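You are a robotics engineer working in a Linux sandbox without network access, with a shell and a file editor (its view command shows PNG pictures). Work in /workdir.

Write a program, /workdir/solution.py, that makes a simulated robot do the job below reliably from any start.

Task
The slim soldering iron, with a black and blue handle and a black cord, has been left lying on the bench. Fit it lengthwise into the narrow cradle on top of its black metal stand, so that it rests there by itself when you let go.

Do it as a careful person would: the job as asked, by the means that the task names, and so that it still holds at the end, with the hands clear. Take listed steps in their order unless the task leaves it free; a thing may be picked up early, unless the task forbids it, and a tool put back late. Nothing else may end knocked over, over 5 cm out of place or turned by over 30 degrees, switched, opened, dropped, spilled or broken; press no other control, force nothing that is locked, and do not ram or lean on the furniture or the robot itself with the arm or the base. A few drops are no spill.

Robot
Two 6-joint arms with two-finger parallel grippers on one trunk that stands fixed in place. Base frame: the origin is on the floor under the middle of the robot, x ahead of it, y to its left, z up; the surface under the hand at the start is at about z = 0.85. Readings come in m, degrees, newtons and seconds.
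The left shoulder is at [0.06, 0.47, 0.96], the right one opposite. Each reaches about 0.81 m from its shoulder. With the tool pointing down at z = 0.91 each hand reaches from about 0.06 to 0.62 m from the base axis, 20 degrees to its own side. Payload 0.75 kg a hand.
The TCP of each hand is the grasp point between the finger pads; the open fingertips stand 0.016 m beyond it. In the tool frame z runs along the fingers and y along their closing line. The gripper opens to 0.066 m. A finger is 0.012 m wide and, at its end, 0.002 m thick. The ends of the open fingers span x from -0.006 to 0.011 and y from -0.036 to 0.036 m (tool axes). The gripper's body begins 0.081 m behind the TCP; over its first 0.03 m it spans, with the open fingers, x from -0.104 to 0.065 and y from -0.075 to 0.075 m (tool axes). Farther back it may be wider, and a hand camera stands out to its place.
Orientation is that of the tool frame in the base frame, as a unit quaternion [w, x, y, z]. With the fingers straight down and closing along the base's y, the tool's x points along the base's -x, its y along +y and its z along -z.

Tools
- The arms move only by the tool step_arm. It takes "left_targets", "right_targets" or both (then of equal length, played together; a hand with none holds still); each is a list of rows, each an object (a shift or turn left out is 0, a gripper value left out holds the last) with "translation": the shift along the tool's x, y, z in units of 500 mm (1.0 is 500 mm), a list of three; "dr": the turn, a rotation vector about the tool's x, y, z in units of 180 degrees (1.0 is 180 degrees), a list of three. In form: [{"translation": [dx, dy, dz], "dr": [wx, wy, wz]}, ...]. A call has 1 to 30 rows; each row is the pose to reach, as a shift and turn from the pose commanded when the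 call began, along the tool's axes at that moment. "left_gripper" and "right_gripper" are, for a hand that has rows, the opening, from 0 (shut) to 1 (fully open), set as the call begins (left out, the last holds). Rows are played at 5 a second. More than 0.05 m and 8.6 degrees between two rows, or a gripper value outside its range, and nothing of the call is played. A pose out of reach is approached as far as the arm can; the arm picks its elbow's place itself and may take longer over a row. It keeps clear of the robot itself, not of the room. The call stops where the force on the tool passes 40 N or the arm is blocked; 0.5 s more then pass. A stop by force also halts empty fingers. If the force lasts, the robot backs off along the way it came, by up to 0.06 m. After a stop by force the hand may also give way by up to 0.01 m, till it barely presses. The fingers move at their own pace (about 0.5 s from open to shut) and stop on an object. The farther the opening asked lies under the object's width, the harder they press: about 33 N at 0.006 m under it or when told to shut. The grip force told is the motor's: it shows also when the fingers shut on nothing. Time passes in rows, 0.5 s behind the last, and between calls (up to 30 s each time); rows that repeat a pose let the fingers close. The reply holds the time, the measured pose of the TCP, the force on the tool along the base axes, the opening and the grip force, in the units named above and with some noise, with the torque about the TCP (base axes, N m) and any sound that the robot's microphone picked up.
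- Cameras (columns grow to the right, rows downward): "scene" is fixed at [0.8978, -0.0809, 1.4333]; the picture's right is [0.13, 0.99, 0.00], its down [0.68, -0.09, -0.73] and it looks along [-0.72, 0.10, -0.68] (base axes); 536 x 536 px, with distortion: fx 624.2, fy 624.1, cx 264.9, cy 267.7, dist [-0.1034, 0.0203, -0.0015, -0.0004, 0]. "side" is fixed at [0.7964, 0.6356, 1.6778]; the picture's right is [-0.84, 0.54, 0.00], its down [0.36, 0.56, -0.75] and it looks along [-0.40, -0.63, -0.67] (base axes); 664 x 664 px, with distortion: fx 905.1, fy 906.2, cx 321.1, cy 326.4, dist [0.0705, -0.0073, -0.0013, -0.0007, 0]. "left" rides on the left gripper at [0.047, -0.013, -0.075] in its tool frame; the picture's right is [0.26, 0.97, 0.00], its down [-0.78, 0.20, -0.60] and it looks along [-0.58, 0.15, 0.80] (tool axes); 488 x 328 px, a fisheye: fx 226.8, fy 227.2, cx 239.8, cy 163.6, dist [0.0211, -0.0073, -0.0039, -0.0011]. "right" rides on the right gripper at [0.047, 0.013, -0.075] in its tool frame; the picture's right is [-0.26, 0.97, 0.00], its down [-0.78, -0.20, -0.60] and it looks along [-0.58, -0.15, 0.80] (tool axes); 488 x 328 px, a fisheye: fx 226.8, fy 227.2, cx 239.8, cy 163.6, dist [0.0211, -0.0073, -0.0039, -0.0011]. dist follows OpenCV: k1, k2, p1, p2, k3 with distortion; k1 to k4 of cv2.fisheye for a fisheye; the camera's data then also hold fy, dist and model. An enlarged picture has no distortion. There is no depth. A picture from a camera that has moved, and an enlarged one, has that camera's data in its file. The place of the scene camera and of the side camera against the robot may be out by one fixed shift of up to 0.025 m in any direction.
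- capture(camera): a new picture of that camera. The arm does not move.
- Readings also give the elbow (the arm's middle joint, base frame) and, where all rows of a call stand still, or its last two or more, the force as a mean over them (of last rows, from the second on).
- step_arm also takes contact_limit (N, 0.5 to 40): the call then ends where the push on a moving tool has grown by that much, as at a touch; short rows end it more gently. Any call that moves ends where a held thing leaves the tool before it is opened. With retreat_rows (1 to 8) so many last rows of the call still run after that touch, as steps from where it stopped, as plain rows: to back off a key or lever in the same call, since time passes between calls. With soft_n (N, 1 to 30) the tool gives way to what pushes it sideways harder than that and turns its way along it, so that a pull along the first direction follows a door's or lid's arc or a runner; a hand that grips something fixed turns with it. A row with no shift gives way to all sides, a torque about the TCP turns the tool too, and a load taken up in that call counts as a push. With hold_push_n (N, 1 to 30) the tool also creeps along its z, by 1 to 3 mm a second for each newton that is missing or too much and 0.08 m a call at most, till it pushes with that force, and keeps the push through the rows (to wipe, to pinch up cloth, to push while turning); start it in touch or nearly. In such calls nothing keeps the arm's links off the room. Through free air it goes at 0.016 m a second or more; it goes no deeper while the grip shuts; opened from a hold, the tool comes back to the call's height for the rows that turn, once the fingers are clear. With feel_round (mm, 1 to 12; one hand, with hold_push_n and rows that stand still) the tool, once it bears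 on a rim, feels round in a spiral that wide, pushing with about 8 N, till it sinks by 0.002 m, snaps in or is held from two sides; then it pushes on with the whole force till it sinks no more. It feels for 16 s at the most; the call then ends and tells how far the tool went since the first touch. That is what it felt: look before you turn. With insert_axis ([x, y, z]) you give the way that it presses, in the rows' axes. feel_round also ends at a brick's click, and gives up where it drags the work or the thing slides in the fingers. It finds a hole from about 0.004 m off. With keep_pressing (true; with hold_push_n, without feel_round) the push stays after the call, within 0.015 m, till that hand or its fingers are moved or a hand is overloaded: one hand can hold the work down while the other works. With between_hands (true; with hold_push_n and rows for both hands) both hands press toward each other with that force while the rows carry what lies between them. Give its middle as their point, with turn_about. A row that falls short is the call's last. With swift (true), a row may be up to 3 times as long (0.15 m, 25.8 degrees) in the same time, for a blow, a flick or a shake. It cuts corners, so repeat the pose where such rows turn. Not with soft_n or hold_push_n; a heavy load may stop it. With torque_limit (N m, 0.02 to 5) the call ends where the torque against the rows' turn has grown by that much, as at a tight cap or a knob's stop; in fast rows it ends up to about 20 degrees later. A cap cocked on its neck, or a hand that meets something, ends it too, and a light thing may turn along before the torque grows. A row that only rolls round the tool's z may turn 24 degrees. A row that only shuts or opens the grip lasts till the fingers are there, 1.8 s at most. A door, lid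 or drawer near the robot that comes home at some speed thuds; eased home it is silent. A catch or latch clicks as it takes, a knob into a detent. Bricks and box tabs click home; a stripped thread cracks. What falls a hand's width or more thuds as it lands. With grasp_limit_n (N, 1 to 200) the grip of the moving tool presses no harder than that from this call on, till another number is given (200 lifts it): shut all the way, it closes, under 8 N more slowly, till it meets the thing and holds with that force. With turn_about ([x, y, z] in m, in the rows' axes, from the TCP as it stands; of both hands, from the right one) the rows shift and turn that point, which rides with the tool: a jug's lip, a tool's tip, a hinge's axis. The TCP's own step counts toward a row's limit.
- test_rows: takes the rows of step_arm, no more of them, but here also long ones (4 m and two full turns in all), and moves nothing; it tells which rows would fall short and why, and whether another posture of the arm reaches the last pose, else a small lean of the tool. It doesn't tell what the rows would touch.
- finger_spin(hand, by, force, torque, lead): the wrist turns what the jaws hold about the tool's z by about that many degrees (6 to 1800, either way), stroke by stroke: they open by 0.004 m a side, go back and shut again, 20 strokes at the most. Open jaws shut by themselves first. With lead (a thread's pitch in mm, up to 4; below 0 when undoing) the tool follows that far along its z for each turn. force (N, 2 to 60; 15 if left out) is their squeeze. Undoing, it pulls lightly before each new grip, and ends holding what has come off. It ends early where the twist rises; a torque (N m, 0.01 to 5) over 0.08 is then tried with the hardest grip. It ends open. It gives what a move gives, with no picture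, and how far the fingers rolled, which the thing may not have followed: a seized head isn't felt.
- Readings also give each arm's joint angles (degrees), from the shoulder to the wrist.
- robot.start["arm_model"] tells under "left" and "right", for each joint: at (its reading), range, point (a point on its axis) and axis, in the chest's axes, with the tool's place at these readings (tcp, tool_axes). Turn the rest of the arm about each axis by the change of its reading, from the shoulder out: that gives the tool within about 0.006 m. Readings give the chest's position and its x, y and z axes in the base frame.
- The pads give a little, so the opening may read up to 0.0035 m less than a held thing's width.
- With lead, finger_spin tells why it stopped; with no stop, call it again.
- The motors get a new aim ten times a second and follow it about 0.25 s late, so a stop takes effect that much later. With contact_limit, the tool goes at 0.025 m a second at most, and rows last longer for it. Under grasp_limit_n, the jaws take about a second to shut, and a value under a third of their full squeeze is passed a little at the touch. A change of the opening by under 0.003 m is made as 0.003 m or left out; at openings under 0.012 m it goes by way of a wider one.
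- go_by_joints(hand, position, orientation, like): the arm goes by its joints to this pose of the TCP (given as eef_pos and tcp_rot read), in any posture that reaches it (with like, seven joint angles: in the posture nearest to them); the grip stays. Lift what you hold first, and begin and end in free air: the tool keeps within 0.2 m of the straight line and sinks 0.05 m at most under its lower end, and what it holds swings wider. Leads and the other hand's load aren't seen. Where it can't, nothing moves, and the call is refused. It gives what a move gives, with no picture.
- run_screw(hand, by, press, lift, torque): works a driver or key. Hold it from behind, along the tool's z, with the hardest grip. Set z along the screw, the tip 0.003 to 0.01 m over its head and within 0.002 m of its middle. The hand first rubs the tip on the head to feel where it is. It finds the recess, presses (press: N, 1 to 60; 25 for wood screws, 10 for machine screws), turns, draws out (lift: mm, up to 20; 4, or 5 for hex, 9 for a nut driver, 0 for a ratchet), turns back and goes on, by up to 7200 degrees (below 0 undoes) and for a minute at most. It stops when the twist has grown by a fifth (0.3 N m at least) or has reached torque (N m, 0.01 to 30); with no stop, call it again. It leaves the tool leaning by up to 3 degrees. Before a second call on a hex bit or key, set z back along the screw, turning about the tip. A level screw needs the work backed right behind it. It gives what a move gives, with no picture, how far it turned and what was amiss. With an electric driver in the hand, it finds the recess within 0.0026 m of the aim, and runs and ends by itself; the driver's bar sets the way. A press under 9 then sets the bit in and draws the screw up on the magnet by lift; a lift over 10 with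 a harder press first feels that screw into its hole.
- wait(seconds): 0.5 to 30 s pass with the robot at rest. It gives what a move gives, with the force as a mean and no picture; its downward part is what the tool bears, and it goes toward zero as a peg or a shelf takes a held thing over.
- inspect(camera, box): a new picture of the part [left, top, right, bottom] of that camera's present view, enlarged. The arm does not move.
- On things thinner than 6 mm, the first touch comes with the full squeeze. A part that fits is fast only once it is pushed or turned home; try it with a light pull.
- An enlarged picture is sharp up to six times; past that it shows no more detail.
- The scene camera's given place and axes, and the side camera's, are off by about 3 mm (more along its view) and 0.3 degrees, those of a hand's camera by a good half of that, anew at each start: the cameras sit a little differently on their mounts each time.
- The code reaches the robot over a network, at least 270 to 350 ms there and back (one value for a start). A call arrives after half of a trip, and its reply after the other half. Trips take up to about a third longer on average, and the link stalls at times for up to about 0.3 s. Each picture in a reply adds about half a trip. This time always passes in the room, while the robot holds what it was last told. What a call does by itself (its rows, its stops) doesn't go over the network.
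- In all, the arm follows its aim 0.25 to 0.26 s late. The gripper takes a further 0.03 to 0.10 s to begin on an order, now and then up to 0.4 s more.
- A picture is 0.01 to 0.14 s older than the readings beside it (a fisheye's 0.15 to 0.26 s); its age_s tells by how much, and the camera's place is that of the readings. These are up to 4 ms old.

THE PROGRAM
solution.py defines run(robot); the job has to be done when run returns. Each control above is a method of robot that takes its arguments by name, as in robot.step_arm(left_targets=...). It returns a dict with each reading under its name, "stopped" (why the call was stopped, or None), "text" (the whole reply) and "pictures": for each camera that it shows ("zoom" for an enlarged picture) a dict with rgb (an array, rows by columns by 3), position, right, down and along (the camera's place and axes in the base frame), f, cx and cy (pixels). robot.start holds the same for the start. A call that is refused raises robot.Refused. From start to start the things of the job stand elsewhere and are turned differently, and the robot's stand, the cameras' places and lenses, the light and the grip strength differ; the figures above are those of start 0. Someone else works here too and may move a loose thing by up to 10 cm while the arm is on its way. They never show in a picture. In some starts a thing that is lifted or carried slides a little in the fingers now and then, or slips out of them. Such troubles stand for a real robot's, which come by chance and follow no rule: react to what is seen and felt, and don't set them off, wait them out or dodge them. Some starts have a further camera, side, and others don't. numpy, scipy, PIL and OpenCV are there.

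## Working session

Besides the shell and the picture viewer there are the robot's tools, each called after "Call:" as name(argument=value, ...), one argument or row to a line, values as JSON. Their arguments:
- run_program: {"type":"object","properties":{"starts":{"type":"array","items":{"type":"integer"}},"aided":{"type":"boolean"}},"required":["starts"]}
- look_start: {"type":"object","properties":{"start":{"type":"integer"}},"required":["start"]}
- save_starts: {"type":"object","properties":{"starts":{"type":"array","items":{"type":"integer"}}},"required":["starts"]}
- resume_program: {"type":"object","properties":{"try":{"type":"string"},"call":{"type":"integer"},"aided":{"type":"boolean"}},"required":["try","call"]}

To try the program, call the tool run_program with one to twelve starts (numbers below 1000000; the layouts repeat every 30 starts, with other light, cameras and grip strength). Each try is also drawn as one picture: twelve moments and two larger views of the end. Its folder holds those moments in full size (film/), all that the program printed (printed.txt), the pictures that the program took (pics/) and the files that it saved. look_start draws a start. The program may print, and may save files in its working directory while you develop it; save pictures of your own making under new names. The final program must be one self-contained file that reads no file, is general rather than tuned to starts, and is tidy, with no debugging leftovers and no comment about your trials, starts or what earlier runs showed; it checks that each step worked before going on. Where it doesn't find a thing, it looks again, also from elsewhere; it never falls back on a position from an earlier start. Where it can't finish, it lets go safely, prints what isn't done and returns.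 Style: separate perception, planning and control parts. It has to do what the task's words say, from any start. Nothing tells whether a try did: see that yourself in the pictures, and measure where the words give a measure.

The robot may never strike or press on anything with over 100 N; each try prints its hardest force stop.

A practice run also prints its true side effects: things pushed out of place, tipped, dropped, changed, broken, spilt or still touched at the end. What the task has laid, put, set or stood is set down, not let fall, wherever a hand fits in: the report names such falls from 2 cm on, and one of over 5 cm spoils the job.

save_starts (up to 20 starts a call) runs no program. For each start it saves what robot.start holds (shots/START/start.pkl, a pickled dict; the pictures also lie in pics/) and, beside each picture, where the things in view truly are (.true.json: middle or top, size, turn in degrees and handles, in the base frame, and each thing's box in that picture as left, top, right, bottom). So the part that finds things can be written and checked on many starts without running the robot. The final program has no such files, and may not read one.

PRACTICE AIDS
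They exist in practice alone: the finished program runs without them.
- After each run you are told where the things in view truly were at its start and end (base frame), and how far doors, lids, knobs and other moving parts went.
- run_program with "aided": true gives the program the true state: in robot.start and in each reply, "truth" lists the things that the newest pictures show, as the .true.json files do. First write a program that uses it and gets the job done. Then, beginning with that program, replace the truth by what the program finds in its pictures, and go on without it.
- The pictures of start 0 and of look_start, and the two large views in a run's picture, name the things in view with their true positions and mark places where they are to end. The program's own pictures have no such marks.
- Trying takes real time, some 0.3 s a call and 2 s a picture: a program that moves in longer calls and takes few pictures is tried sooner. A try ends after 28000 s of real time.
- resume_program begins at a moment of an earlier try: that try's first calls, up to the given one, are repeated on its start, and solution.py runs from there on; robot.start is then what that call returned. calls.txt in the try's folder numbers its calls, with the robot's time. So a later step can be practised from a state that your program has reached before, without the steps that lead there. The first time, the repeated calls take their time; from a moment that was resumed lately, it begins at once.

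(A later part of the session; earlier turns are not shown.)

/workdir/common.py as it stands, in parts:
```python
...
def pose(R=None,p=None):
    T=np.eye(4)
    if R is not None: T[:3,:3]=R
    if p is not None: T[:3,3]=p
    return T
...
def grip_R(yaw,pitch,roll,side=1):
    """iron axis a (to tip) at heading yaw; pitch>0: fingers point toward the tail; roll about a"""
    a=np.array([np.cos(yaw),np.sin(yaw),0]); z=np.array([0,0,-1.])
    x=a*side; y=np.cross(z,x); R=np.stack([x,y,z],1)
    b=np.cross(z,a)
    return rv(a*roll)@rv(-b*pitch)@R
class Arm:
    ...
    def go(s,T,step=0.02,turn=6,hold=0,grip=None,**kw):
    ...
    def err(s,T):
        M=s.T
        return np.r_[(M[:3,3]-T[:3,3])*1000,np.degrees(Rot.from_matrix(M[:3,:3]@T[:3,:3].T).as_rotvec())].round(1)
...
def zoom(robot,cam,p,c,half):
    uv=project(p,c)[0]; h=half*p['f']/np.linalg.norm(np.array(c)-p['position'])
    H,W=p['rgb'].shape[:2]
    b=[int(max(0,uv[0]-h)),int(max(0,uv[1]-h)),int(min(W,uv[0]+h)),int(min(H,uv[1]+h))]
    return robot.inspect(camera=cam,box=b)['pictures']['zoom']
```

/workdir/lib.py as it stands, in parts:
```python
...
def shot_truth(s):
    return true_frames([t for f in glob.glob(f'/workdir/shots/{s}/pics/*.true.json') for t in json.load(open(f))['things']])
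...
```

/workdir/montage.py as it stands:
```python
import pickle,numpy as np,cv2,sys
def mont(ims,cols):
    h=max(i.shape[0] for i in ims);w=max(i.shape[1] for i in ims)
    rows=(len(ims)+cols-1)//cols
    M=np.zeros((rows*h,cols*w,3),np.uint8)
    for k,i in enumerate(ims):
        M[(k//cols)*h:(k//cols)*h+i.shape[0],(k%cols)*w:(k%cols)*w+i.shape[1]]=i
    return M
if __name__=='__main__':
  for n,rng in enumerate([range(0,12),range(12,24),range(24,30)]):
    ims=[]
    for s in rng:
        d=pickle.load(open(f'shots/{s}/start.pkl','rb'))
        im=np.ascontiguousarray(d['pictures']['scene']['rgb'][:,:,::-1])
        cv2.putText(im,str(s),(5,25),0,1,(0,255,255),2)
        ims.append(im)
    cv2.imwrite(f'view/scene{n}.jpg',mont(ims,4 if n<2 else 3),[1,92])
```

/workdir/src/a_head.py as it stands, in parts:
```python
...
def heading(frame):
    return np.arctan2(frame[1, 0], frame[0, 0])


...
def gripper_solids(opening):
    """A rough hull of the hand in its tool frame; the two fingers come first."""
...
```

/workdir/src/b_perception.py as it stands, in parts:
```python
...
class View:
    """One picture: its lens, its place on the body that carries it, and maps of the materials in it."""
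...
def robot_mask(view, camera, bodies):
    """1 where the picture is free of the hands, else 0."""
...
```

View /workdir/view/z.jpg

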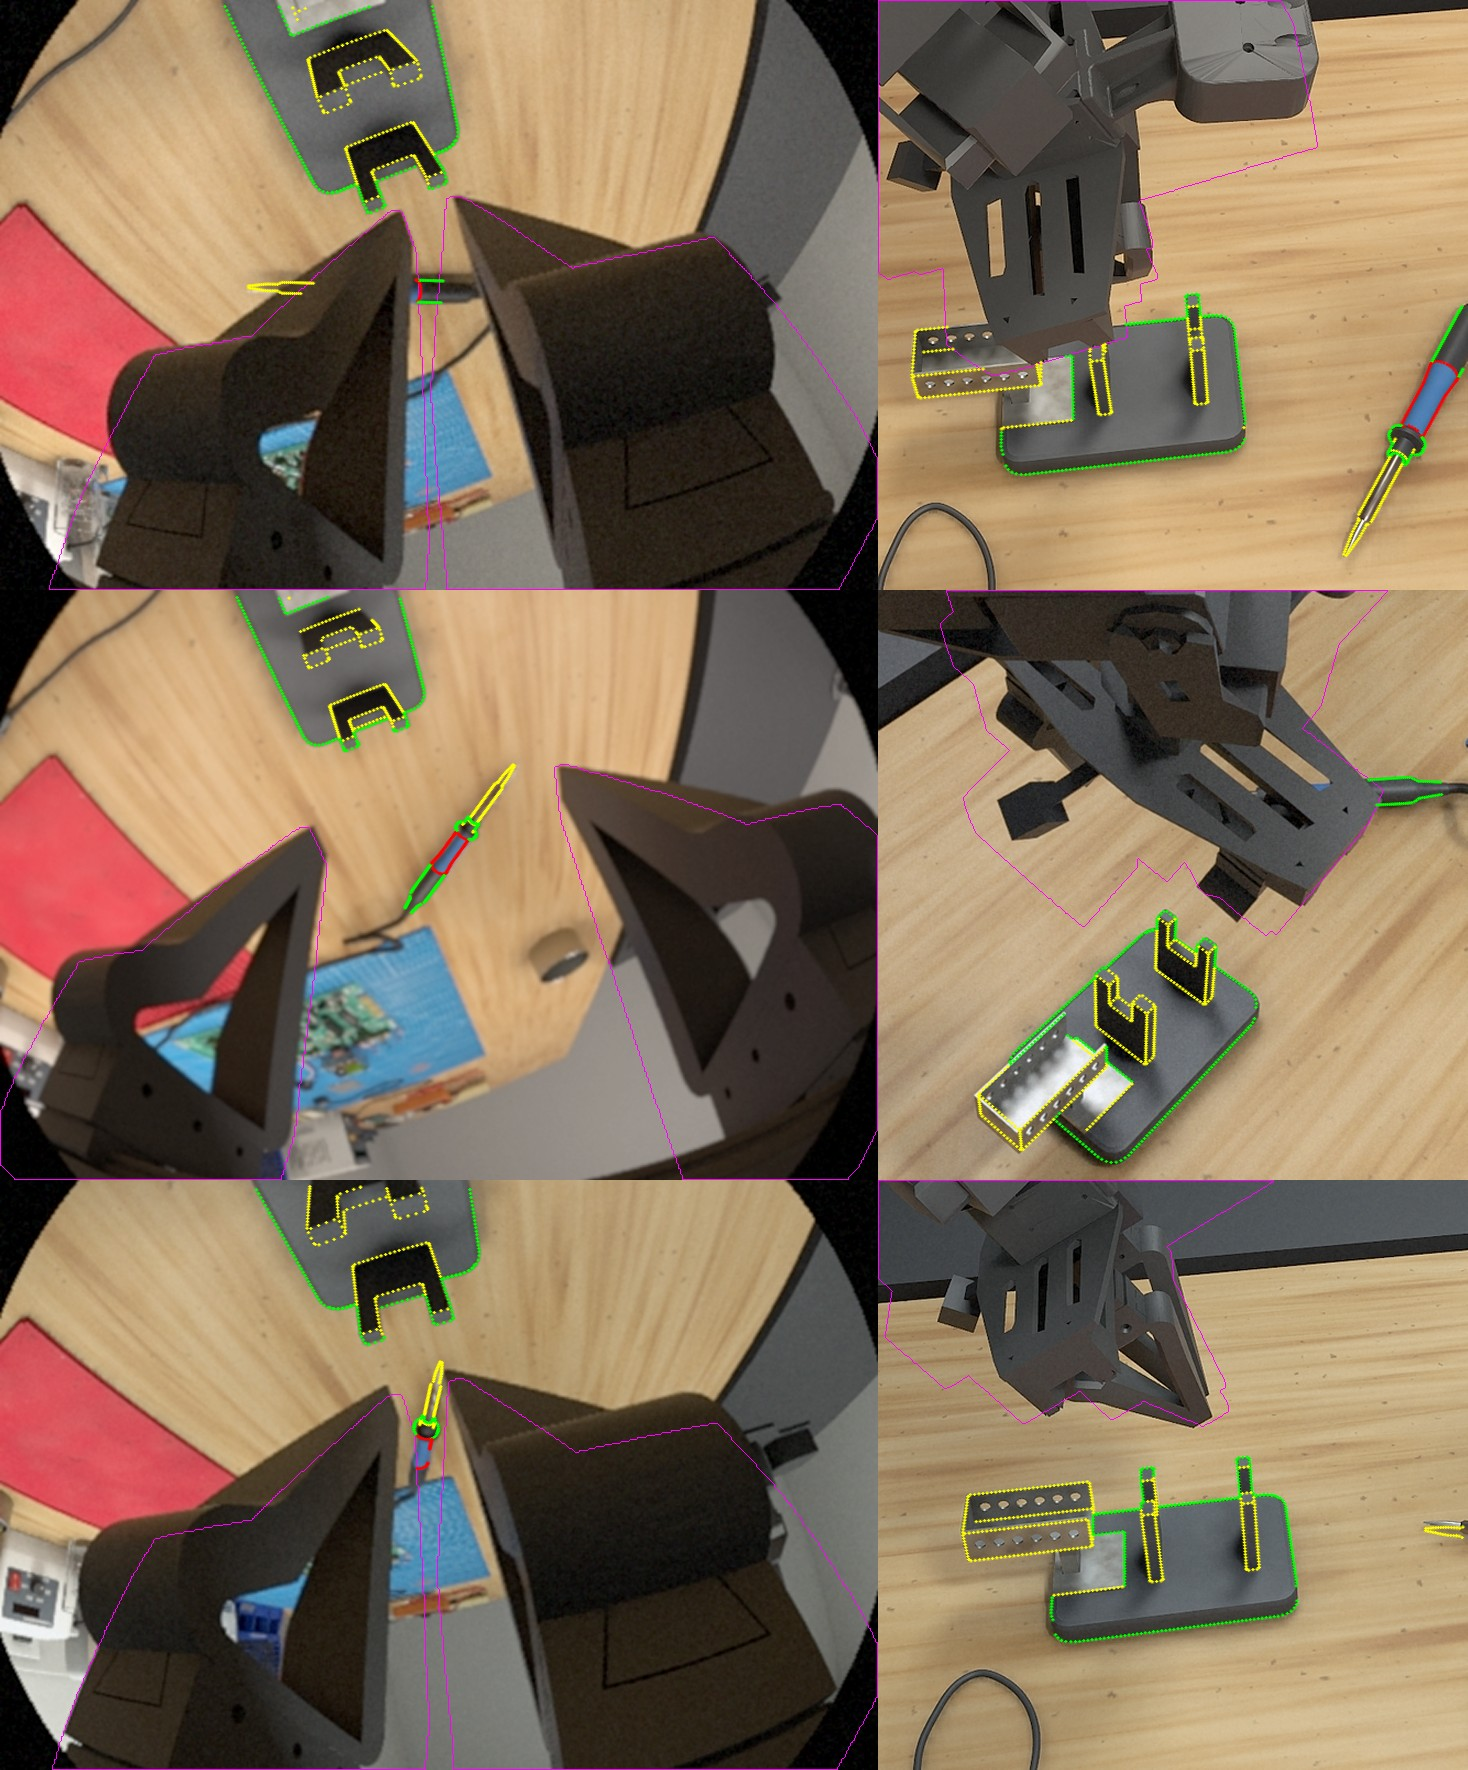

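```bash
cd /workdir; cat > t_reach.py <<'E'
from lib import *
from common import grip_R
SH={'right':np.array([.06,-.47,.96]),'left':np.array([.06,.47,.96])}
def elbow(h,R,p):
    d=np.linalg.norm(p-.1997*R[:,2]-SH[h]); return np.degrees(np.arccos(np.clip((d*d-.3057**2-.09)/(2*.3057*.3),-1,1)))
def need(h,f,z,pitch,lim):
    for r in sorted(range(-45,46,3),key=abs):
        R=grip_R(heading(f),pitch*DEG,r*DEG); p=np.r_[f[:2,3],z]-.007*R[:,2]
        if elbow(h,R,p)>lim: return r
    return 99
for s in range(30):
    T=shot_truth(s);o=f'{s:2d} {T["iron"][:2,3]} {heading(T["iron"])/DEG:5.0f} {T["stand"][:2,3]}'
    for h in HANDS:
        c=[]
        for p in range(-42,43,3):
            a=need(h,T['iron'],.859+.02,p,36);b=need(h,T['stand'],.893+.025,p,42)
            c.append(((p/30)**2+(a/20)**2+(b/30)**2,p,a,b))
        o+=' | %s %5.1f pitch %3d pick %3d place %3d'%(h[0],*min(c))
    for h in HANDS:
        o+=' | only %s %4.1f %3d %3d'%(h[0],*min(((p/30)**2+(need(h,T['iron'],.879,p,36)/20)**2,p,need(h,T['iron'],.879,p,36)) for p in range(-42,43,3)))
    print(o)
E
python3 t_reach.py
```

```text
 0 [0.5  0.04]   -34 [ 0.48 -0.09] | r   2.8 pitch   6 pick  33 place   6 | l   2.2 pitch -33 pick   0 place  30 | only r  2.7   0  33 | only l  0.2 -15   0
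 1 [0.62 0.12]   -51 [ 0.53 -0.04] | r  25.4 pitch  18 pick  99 place  21 | l   2.0 pitch -30 pick   0 place  30 | only r 24.5   0  99 | only l  0.9 -27   6
 2 [ 0.56 -0.05]  -102 [ 0.48 -0.09] | r   1.0 pitch  24 pick  12 place   0 | l   5.5 pitch -36 pick  36 place  27 | only r  1.0  24  12 | only l  4.6 -27  39
 3 [0.53 0.04]   142 [ 0.48 -0.14] | r   3.8 pitch   0 pick -39 place   0 | l  11.4 pitch  21 pick   0 place  99 | only r  3.8   0 -39 | only l  0.5  21   0
 4 [0.55 0.03]  -174 [ 0.48 -0.09] | r   2.5 pitch  39 pick -18 place   0 | l  12.2 pitch  30 pick  12 place  99 | only r  2.5  39 -18 | only l  1.4  30  12
 5 [0.56 0.1 ]  -122 [ 0.48 -0.09] | r  24.6 pitch   6 pick  99 place   6 | l   3.2 pitch -30 pick  18 place  36 | only r 24.5   0  99 | only l  0.8   0  18
 6 [0.56 0.07]   136 [ 0.48 -0.09] | r  24.6 pitch   6 pick  99 place   6 | l  11.5 pitch  21 pick  -6 place  99 | only r 24.5   0  99 | only l  0.6  21  -6
 7 [0.46 0.04]  -135 [ 0.48 -0.14] | r   0.6 pitch  24 pick   0 place   0 | l  11.1 pitch   0 pick   9 place  99 | only r  0.6  24   0 | only l  0.2   0   9
 8 [0.53 0.02]  -145 [ 0.53 -0.14] | r   1.2 pitch  33 pick  -3 place   0 | l  12.3 pitch   0 pick  24 place  99 | only r  1.2  33  -3 | only l  1.4   0  24
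 9 [0.58 0.02]    50 [ 0.53 -0.14] | r  15.6 pitch -42 pick -33 place  99 | l  14.1 pitch   0 pick -36 place  99 | only r  4.7 -42 -33 | only l  3.2   0 -36
10 [0.46 0.03]  -170 [ 0.48 -0.14] | r   0.8 pitch  24 pick  -9 place   0 | l  11.1 pitch   9 pick   6 place  99 | only r  0.8  24  -9 | only l  0.2   9   6
11 [0.62 0.08]   172 [ 0.53 -0.14] | r  24.6 pitch   6 pick  99 place   9 | l  12.5 pitch  36 pick   9 place  99 | only r 24.5   0  99 | only l  1.6  36   9
12 [0.53 0.09]    78 [ 0.48 -0.04] | r  14.7 pitch -42 pick -27 place  99 | l   2.9 pitch -15 pick -24 place  33 | only r  3.8 -42 -27 | only l  0.3   9  -9
13 [0.46 0.04]   -43 [ 0.53 -0.09] | r   1.9 pitch  12 pick  24 place  15 | l   3.6 pitch -39 pick   0 place  42 | only r  1.4   0  24 | only l  0.1  -9   0
14 [0.57 0.06]    71 [ 0.48 -0.04] | r  15.6 pitch -42 pick -33 place  99 | l   4.6 pitch -12 pick -33 place  39 | only r  4.7 -42 -33 | only l  1.4  15 -21
15 [0.57 0.05]   -84 [ 0.48 -0.09] | r   5.2 pitch  36 pick  39 place   0 | l   2.3 pitch -36 pick   6 place  27 | only r  5.2  36  39 | only l  1.4 -30  12
16 [ 0.45 -0.02]  -159 [ 0.48 -0.14] | r   0.1 pitch   9 pick  -3 place   0 | l  11.7 pitch  15 pick  15 place  99 | only r  0.1   9  -3 | only l  0.8  15  15
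17 [ 0.64 -0.11]    60 [ 0.53 -0.14] | r   3.6 pitch -27 pick -21 place  39 | l  35.4 pitch   0 pick  99 place  99 | only r  1.5 -36  -6 | only l 24.5   0  99
18 [0.61 0.05]   -77 [ 0.48 -0.09] | r  24.6 pitch   6 pick  99 place   6 | l   3.0 pitch -42 pick  15 place  21 | only r 24.5   0  99 | only l  2.5 -39  18
19 [ 0.53 -0.  ]   164 [ 0.53 -0.14] | r   1.5 pitch  18 pick -21 place   0 | l  12.0 pitch  30 pick   6 place  99 | only r  1.5  18 -21 | only l  1.1  30   6
20 [0.58 0.08]   132 [ 0.48 -0.09] | r  24.6 pitch   6 pick  99 place   6 | l  11.7 pitch  27 pick   0 place  99 | only r 24.5   0  99 | only l  0.8  27   0
21 [ 0.58 -0.11]    73 [ 0.48 -0.14] | r   0.8 pitch -15 pick -12 place  12 | l  35.4 pitch   0 pick  99 place  99 | only r  0.6 -18  -9 | only l 24.5   0  99
22 [0.45 0.12]   -16 [ 0.48 -0.09] | r   4.6 pitch -12 pick  39 place  24 | l   2.2 pitch -33 pick   0 place  30 | only r  4.0 -12  39 | only l  0.0   0   0
23 [0.49 0.05]    78 [ 0.53 -0.09] | r   6.4 pitch -18 pick -39 place  45 | l  11.1 pitch  12 pick  -6 place  99 | only r  1.4 -33  -9 | only l  0.2  12  -6
24 [0.51 0.16]  -109 [ 0.48 -0.04] | r  24.9 pitch  12 pick  99 place  15 | l   1.2 pitch -27 pick   0 place  18 | only r 24.5   0  99 | only l  0.0   0   0
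25 [0.49 0.09]   -81 [ 0.48 -0.09] | r   3.1 pitch  39 pick  24 place   0 | l   2.2 pitch -33 pick   0 place  30 | only r  3.1  39  24 | only l  0.0  -3   0
26 [0.59 0.03]   130 [ 0.48 -0.09] | r  24.6 pitch   6 pick  99 place   6 | l  12.3 pitch  36 pick   0 place  99 | only r 24.5   0  99 | only l  1.4  36   0
27 [0.45 0.06]   179 [ 0.48 -0.04] | r   1.5 pitch  24 pick -18 place   3 | l   2.3 pitch -15 pick  18 place  33 | only r  1.5  24 -18 | only l  0.0   3   0
28 [0.58 0.13]  -175 [ 0.48 -0.09] | r  24.6 pitch   6 pick  99 place   6 | l  11.3 pitch  18 pick   6 place  99 | only r 24.5   0  99 | only l  0.4  18   6
29 [0.6  0.09]  -130 [ 0.53 -0.09] | r  24.9 pitch  12 pick  99 place  15 | l   8.8 pitch -36 pick  45 place  45 | only r 24.5   0  99 | only l  2.2   0  30
```

```bash
cd /workdir; cat common.py > solution.py; cat >> solution.py <<'E'
import pickle
def run(robot):
    s=robot.start; A=Arm(robot,'right'); np.set_printoptions(precision=1,suppress=True,linewidth=200)
    G=pose(grip_R(-np.pi/2,np.radians(15),np.radians(15)),[.48,-.086,.98]); f=open('log.txt','w')
    def P(*a): print(*a,file=f,flush=True)
    A.go(G,grip=.3); P('arrive',A.err(G),A.last['right_joint angles'])
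    C=G.copy()
    def step(d,n=1,hold=0,**kw):
        t=G[:3,:3].T@np.array(d)/1000
        rows=[{'translation':list(t*k/n/.5)} for k in list(range(1,n+1))+[n]*hold]
        A.last=robot.step_arm(right_targets=rows,**kw); C[:3,3]+=np.array(d)/1000
        P(d,n,hold,'cmd',(C[:3,3]-G[:3,3])*1000,'at',A.err(G),'F',A.last['right_ft_force'],A.last['stopped'],A.last['time_s'])
    for k in range(3): A.last=robot.wait(seconds=1); P('wait',A.err(G),A.last['right_ft_force'])
    step([0,0,0]);step([0,0,0],1,5)
    for k in range(8): step([0,0,-4])
    step([0,0,0],1,5)
    for k in range(8): step([0,0,4])
    for k in range(4): step([2,0,0])
    for k in range(5): step([-2,0,0])
    for k in range(3): step([0,2,0])
    for k in range(4): step([0,-2,0])
    step([0,0,-30],6);step([0,0,30],6);step([0,0,-30],15);step([0,0,30],6);step([0,0,-30],1)
    pics=[]
    for g in (1,.7,.45,.2,0):
        A.last=robot.step_arm(right_targets=[{}]*3,right_gripper=g);P(g,A.last['right_gripper_width'],A.last['right_grasp_force'])
        pics.append((A.T,A.last['right_gripper_width'],robot.capture(camera='right')['pictures']['right'],zoom(robot,'scene',s['pictures']['scene'],A.T[:3,3]+[0,0,.03],.1),zoom(robot,'side',s['pictures']['side'],A.T[:3,3]+[0,0,.03],.1)))
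    pickle.dump((s,pics),open('data.pkl','wb'))
E
```

```text
(no output)
```

Call:
run_program(
  starts=[0],
  aided=true,
)

```text
start 0: the program ran to its end; ended at 73 s after 64 calls; force stops 0; side effects: none; picture: runs/005_start0/film.png
truly, at the start (base frame, m): soldering iron middle [0.511, 0.036, 0.859], turned -34.0 degrees; iron cradle top [0.48, -0.086, 0.886], turned -90.0 degrees; scrap tin middle [0.35, 0.35, 0.87], turned -90.0 degrees; iron stand middle [0.48, -0.117, 0.876], turned -90.0 degrees; reset button middle [0.615, 0.233, 0.867], slid to -0.0 (shut 0.0, open 0.002); new carbon filter middle [0.39, -0.388, 0.856], turned 0.0 degrees; iron cord middle [0.685, 0.162, 0.872]
truly, at the end (base frame, m): soldering iron middle [0.511, 0.036, 0.859], turned -34.0 degrees; iron cradle top [0.48, -0.086, 0.886], turned -90.0 degrees; iron stand middle [0.48, -0.117, 0.876], turned -90.0 degrees; probe cable middle [0.639, -0.228, 0.852]; oscilloscope probe middle [0.726, -0.16, 0.855], turned 0.0 degrees; scrap tin middle [0.35, 0.35, 0.87], turned -90.0 degrees; new carbon filter middle [0.39, -0.388, 0.856], turned 0.0 degrees; soldering mat middle [0.752, 0.021, 0.852], turned -90.0 degrees; iron cord middle [0.685, 0.162, 0.872]; flux brush middle [0.648, -0.36, 0.86], turned 0.0 degrees; reset button middle [0.615, 0.233, 0.867], slid to -0.0 (shut 0.0, open 0.002); pliers middle [0.631, -0.423, 0.858], turned 0.0 degrees; new capacitor middle [0.851, -0.155, 0.855], turned 180.0 degrees; new capacitor middle [0.852, -0.182, 0.855], turned -162.0 degrees; cross screwdriver middle [0.64, -0.475, 0.865], turned 0.0 degrees; new capacitor tray middle [0.88, -0.22, 0.856], turned -90.0 degrees
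truly, parts that move: reset button slides from 0 (shut) to 2 (open) mm: -0 at the start, -0 to -0 on the way, -0 at the end
```

```bash
cd /workdir; cat runs/005_start0/log.txt || ls runs
```

```text
arrive [-2.8 -1.7  1.1 -0.1  0.4 -0. ] [41.9, 28.8, 0.0, 66.2, 1.8, 64.4, -50.5]
wait [-1.8 -0.9  1.4  0.2  0.3 -0.1] [-8.2, -6.1, -0.5]
wait [-1.5 -0.8  1.5  0.2  0.2 -0.1] [-10.5, -9.2, -1.9]
wait [-1.3 -0.7  1.5  0.2  0.2 -0.1] [-9.2, -7.7, -1.7]
[0, 0, 0] 1 0 cmd [0. 0. 0.] at [-1.2 -0.7  1.7  0.2  0.2 -0.1] F [-9.0, -6.5, -0.5] None 10.5
[0, 0, 0] 1 5 cmd [0. 0. 0.] at [-1.1 -0.6  1.7  0.2  0.2 -0.1] F [-7.2, -5.4, -1.3] None 12.5
[0, 0, -4] 1 0 cmd [ 0.  0. -4.] at [-0.1  0.5  1.6  0.6 -0.1 -0. ] F [-1.3, -0.2, 4.6] None 13.5
[0, 0, -4] 1 0 cmd [ 0.  0. -8.] at [-0.1  0.4 -2.1  0.5 -0.2 -0. ] F [2.6, 2.8, 6.3] None 14.5
[0, 0, -4] 1 0 cmd [  0.   0. -12.] at [ 0.8  0.6 -5.   0.6 -0.2 -0.2] F [2.2, 2.0, 6.4] None 15.5
[0, 0, -4] 1 0 cmd [  0.   0. -16.] at [ 0.4  0.6 -9.1  0.5 -0.2 -0. ] F [2.2, 2.3, 6.4] None 16.5
[0, 0, -4] 1 0 cmd [  0.   0. -20.] at [  0.8   0.8 -12.8   0.5  -0.2  -0. ] F [1.7, 2.3, 5.9] None 17.5
[0, 0, -4] 1 0 cmd [  0.   0. -24.] at [  0.7   0.6 -17.    0.6  -0.2  -0.1] F [3.4, 2.6, 6.0] None 18.6
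[0, 0, -4] 1 0 cmd [  0.   0. -28.] at [  1.4   0.8 -21.    0.5  -0.2  -0. ] F [3.0, 1.9, 6.9] None 19.6
[0, 0, -4] 1 0 cmd [  0.   0. -32.] at [  0.4   0.4 -26.1   0.6  -0.1  -0. ] F [2.4, 3.1, 5.3] None 20.6
[0, 0, 0] 1 5 cmd [  0.   0. -32.] at [  0.4   0.2 -26.6   0.5   0.   -0.2] F [-1.7, -0.2, 3.4] None 22.6
[0, 0, 4] 1 0 cmd [  0.   0. -28.] at [ -0.3  -0.4 -27.    0.3   0.1  -0.1] F [-10.0, -7.7, -1.9] None 23.6
[0, 0, 4] 1 0 cmd [  0.   0. -24.] at [ -1.3  -1.1 -26.8   0.    0.5  -0.2] F [-12.2, -10.6, -4.9] None 24.6
[0, 0, 4] 1 0 cmd [  0.   0. -20.] at [ -0.9  -1.  -23.3  -0.1   0.6  -0.2] F [-11.1, -10.8, -4.9] None 25.6
[0, 0, 4] 1 0 cmd [  0.   0. -16.] at [ -1.9  -1.3 -22.2  -0.3   0.8  -0.1] F [-10.3, -7.8, -5.6] None 26.6
[0, 0, 4] 1 0 cmd [  0.   0. -12.] at [ -1.3  -0.6 -17.1  -0.2   0.7  -0. ] F [-10.8, -9.3, -4.8] None 27.6
[0, 0, 4] 1 0 cmd [ 0.  0. -8.] at [ -1.2  -0.8 -15.   -0.3   0.7   0.1] F [-9.1, -9.3, -5.8] None 28.7
[0, 0, 4] 1 0 cmd [ 0.  0. -4.] at [ -1.   -0.5 -11.7  -0.3   0.9   0.1] F [-9.4, -7.8, -6.6] None 29.7
[0, 0, 4] 1 0 cmd [0. 0. 0.] at [-0.6 -0.5 -7.5 -0.4  0.8  0.1] F [-9.7, -7.8, -6.6] None 30.7
[2, 0, 0] 1 0 cmd [2. 0. 0.] at [ 0.5  0.3 -4.4 -0.   0.7 -0. ] F [-11.6, -9.5, -4.3] None 31.7
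[2, 0, 0] 1 0 cmd [4. 0. 0.] at [ 2.3  0.7 -0.5  0.2  0.3 -0.1] F [-14.6, -12.4, -4.7] None 32.7
[2, 0, 0] 1 0 cmd [6. 0. 0.] at [ 3.6 -0.2  1.   0.3  0.2 -0.1] F [-16.5, -14.3, -5.8] None 33.8
[2, 0, 0] 1 0 cmd [8. 0. 0.] at [ 5.8 -0.4  1.7  0.3  0.2 -0.1] F [-17.3, -14.0, -5.5] None 34.8
[-2, 0, 0] 1 0 cmd [6. 0. 0.] at [ 6.4  0.2  1.8  0.3  0.2 -0.1] F [2.5, 3.1, 3.2] None 35.8
[-2, 0, 0] 1 0 cmd [4. 0. 0.] at [ 5.  -0.9 -2.5 -0.1  0.6 -0.2] F [9.5, 7.8, 4.9] None 36.9
[-2, 0, 0] 1 0 cmd [2. 0. 0.] at [ 3.4 -1.1 -5.3 -0.3  0.8 -0.1] F [11.6, 8.9, 4.7] None 37.9
[-2, 0, 0] 1 0 cmd [0. 0. 0.] at [ 0.9 -0.6 -9.2 -0.5  1.1 -0. ] F [14.6, 12.0, 3.7] None 38.9
[-2, 0, 0] 1 0 cmd [-2.  0.  0.] at [ -1.1  -0.4 -12.2  -0.7   1.3  -0. ] F [15.8, 14.9, 3.3] None 39.9
[0, 2, 0] 1 0 cmd [-2.  2.  0.] at [ -1.6   0.1 -12.1  -0.7   1.3  -0. ] F [1.8, 0.8, -2.7] None 40.9
[0, 2, 0] 1 0 cmd [-2.  4.  0.] at [ -2.5   1.8 -11.6  -0.6   1.2  -0. ] F [-5.9, -7.0, -5.9] None 41.9
[0, 2, 0] 1 0 cmd [-2.  6.  0.] at [-2.9  5.1 -7.6 -0.3  0.9 -0.1] F [-9.3, -9.9, -7.0] None 42.9
[0, -2, 0] 1 0 cmd [-2.  4.  0.] at [-2.9  5.1 -7.2 -0.3  0.9 -0.1] F [6.0, 7.0, 0.2] None 44.0
[0, -2, 0] 1 0 cmd [-2.  2.  0.] at [-1.9  4.  -7.3 -0.3  0.9 -0.1] F [7.8, 8.1, 2.5] None 45.0
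[0, -2, 0] 1 0 cmd [-2.  0.  0.] at [ -2.4   2.1 -11.   -0.6   1.1  -0.1] F [12.5, 13.2, 2.9] None 46.0
[0, -2, 0] 1 0 cmd [-2. -2.  0.] at [ -2.1  -0.4 -13.1  -0.8   1.4  -0. ] F [16.6, 16.1, 2.1] None 47.0
[0, 0, -30] 6 0 cmd [ -2.  -2. -30.] at [ -1.9  -0.7 -34.   -0.2   0.7  -0.1] F [9.1, 8.8, 2.5] None 49.0
[0, 0, 30] 6 0 cmd [-2. -2.  0.] at [ -2.7  -1.2 -15.4  -0.8   1.5  -0. ] F [-1.3, 0.3, -6.8] None 51.1
[0, 0, -30] 15 0 cmd [ -2.  -2. -30.] at [ -1.1  -0.8 -32.3   0.    0.5  -0.2] F [9.2, 8.3, 3.8] None 55.0
[0, 0, 30] 6 0 cmd [-2. -2.  0.] at [ -2.4  -1.6 -14.3  -0.8   1.4  -0. ] F [-4.2, -3.9, -7.2] None 57.1
[0, 0, -30] 1 0 cmd [ -2.  -2. -30.] at [ -0.9  -0.9 -30.2  -0.    0.5  -0. ] F [7.6, 6.4, 3.4] None 58.1
1 0.0658 0.0
0.7 0.0466 0.0
0.45 0.0297 0.0
0.2 0.0136 0.1
0 0.0 25.8
```

```bash
cd /workdir; cat > t_finger.py <<'E'
from lib import *
s,pics=pickle.load(open('runs/005_start0/data.pkl','rb'));ims=[]
for i in (0,2,4):
    T,w,p,a,b=pics[i];v=View('right',p,T);k=1.5
    im=cv2.resize((255*(p['rgb'][:,:,::-1]/255.)**.5).astype(np.uint8),None,fx=k,fy=k,interpolation=cv2.INTER_CUBIC)
    for so in gripper_solids(w)[:4]:
        m=cv2.resize(robot_mask(v,T@v.mount,[(T,[so])]),im.shape[1::-1])
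        cv2.drawContours(im,cv2.findContours((m<.5).astype(np.uint8),cv2.RETR_LIST,cv2.CHAIN_APPROX_NONE)[0],-1,(255,0,255),1)
    ims.append(np.hstack([im]+[cv2.resize((255*(q['rgb'][:,:,::-1]/255.)**.5).astype(np.uint8),(492,492)) for q in (a,b)]))
cv2.imwrite('view/z.jpg',np.vstack(ims),[1,90])
E
python3 t_finger.py
```

```text
(no output)
```

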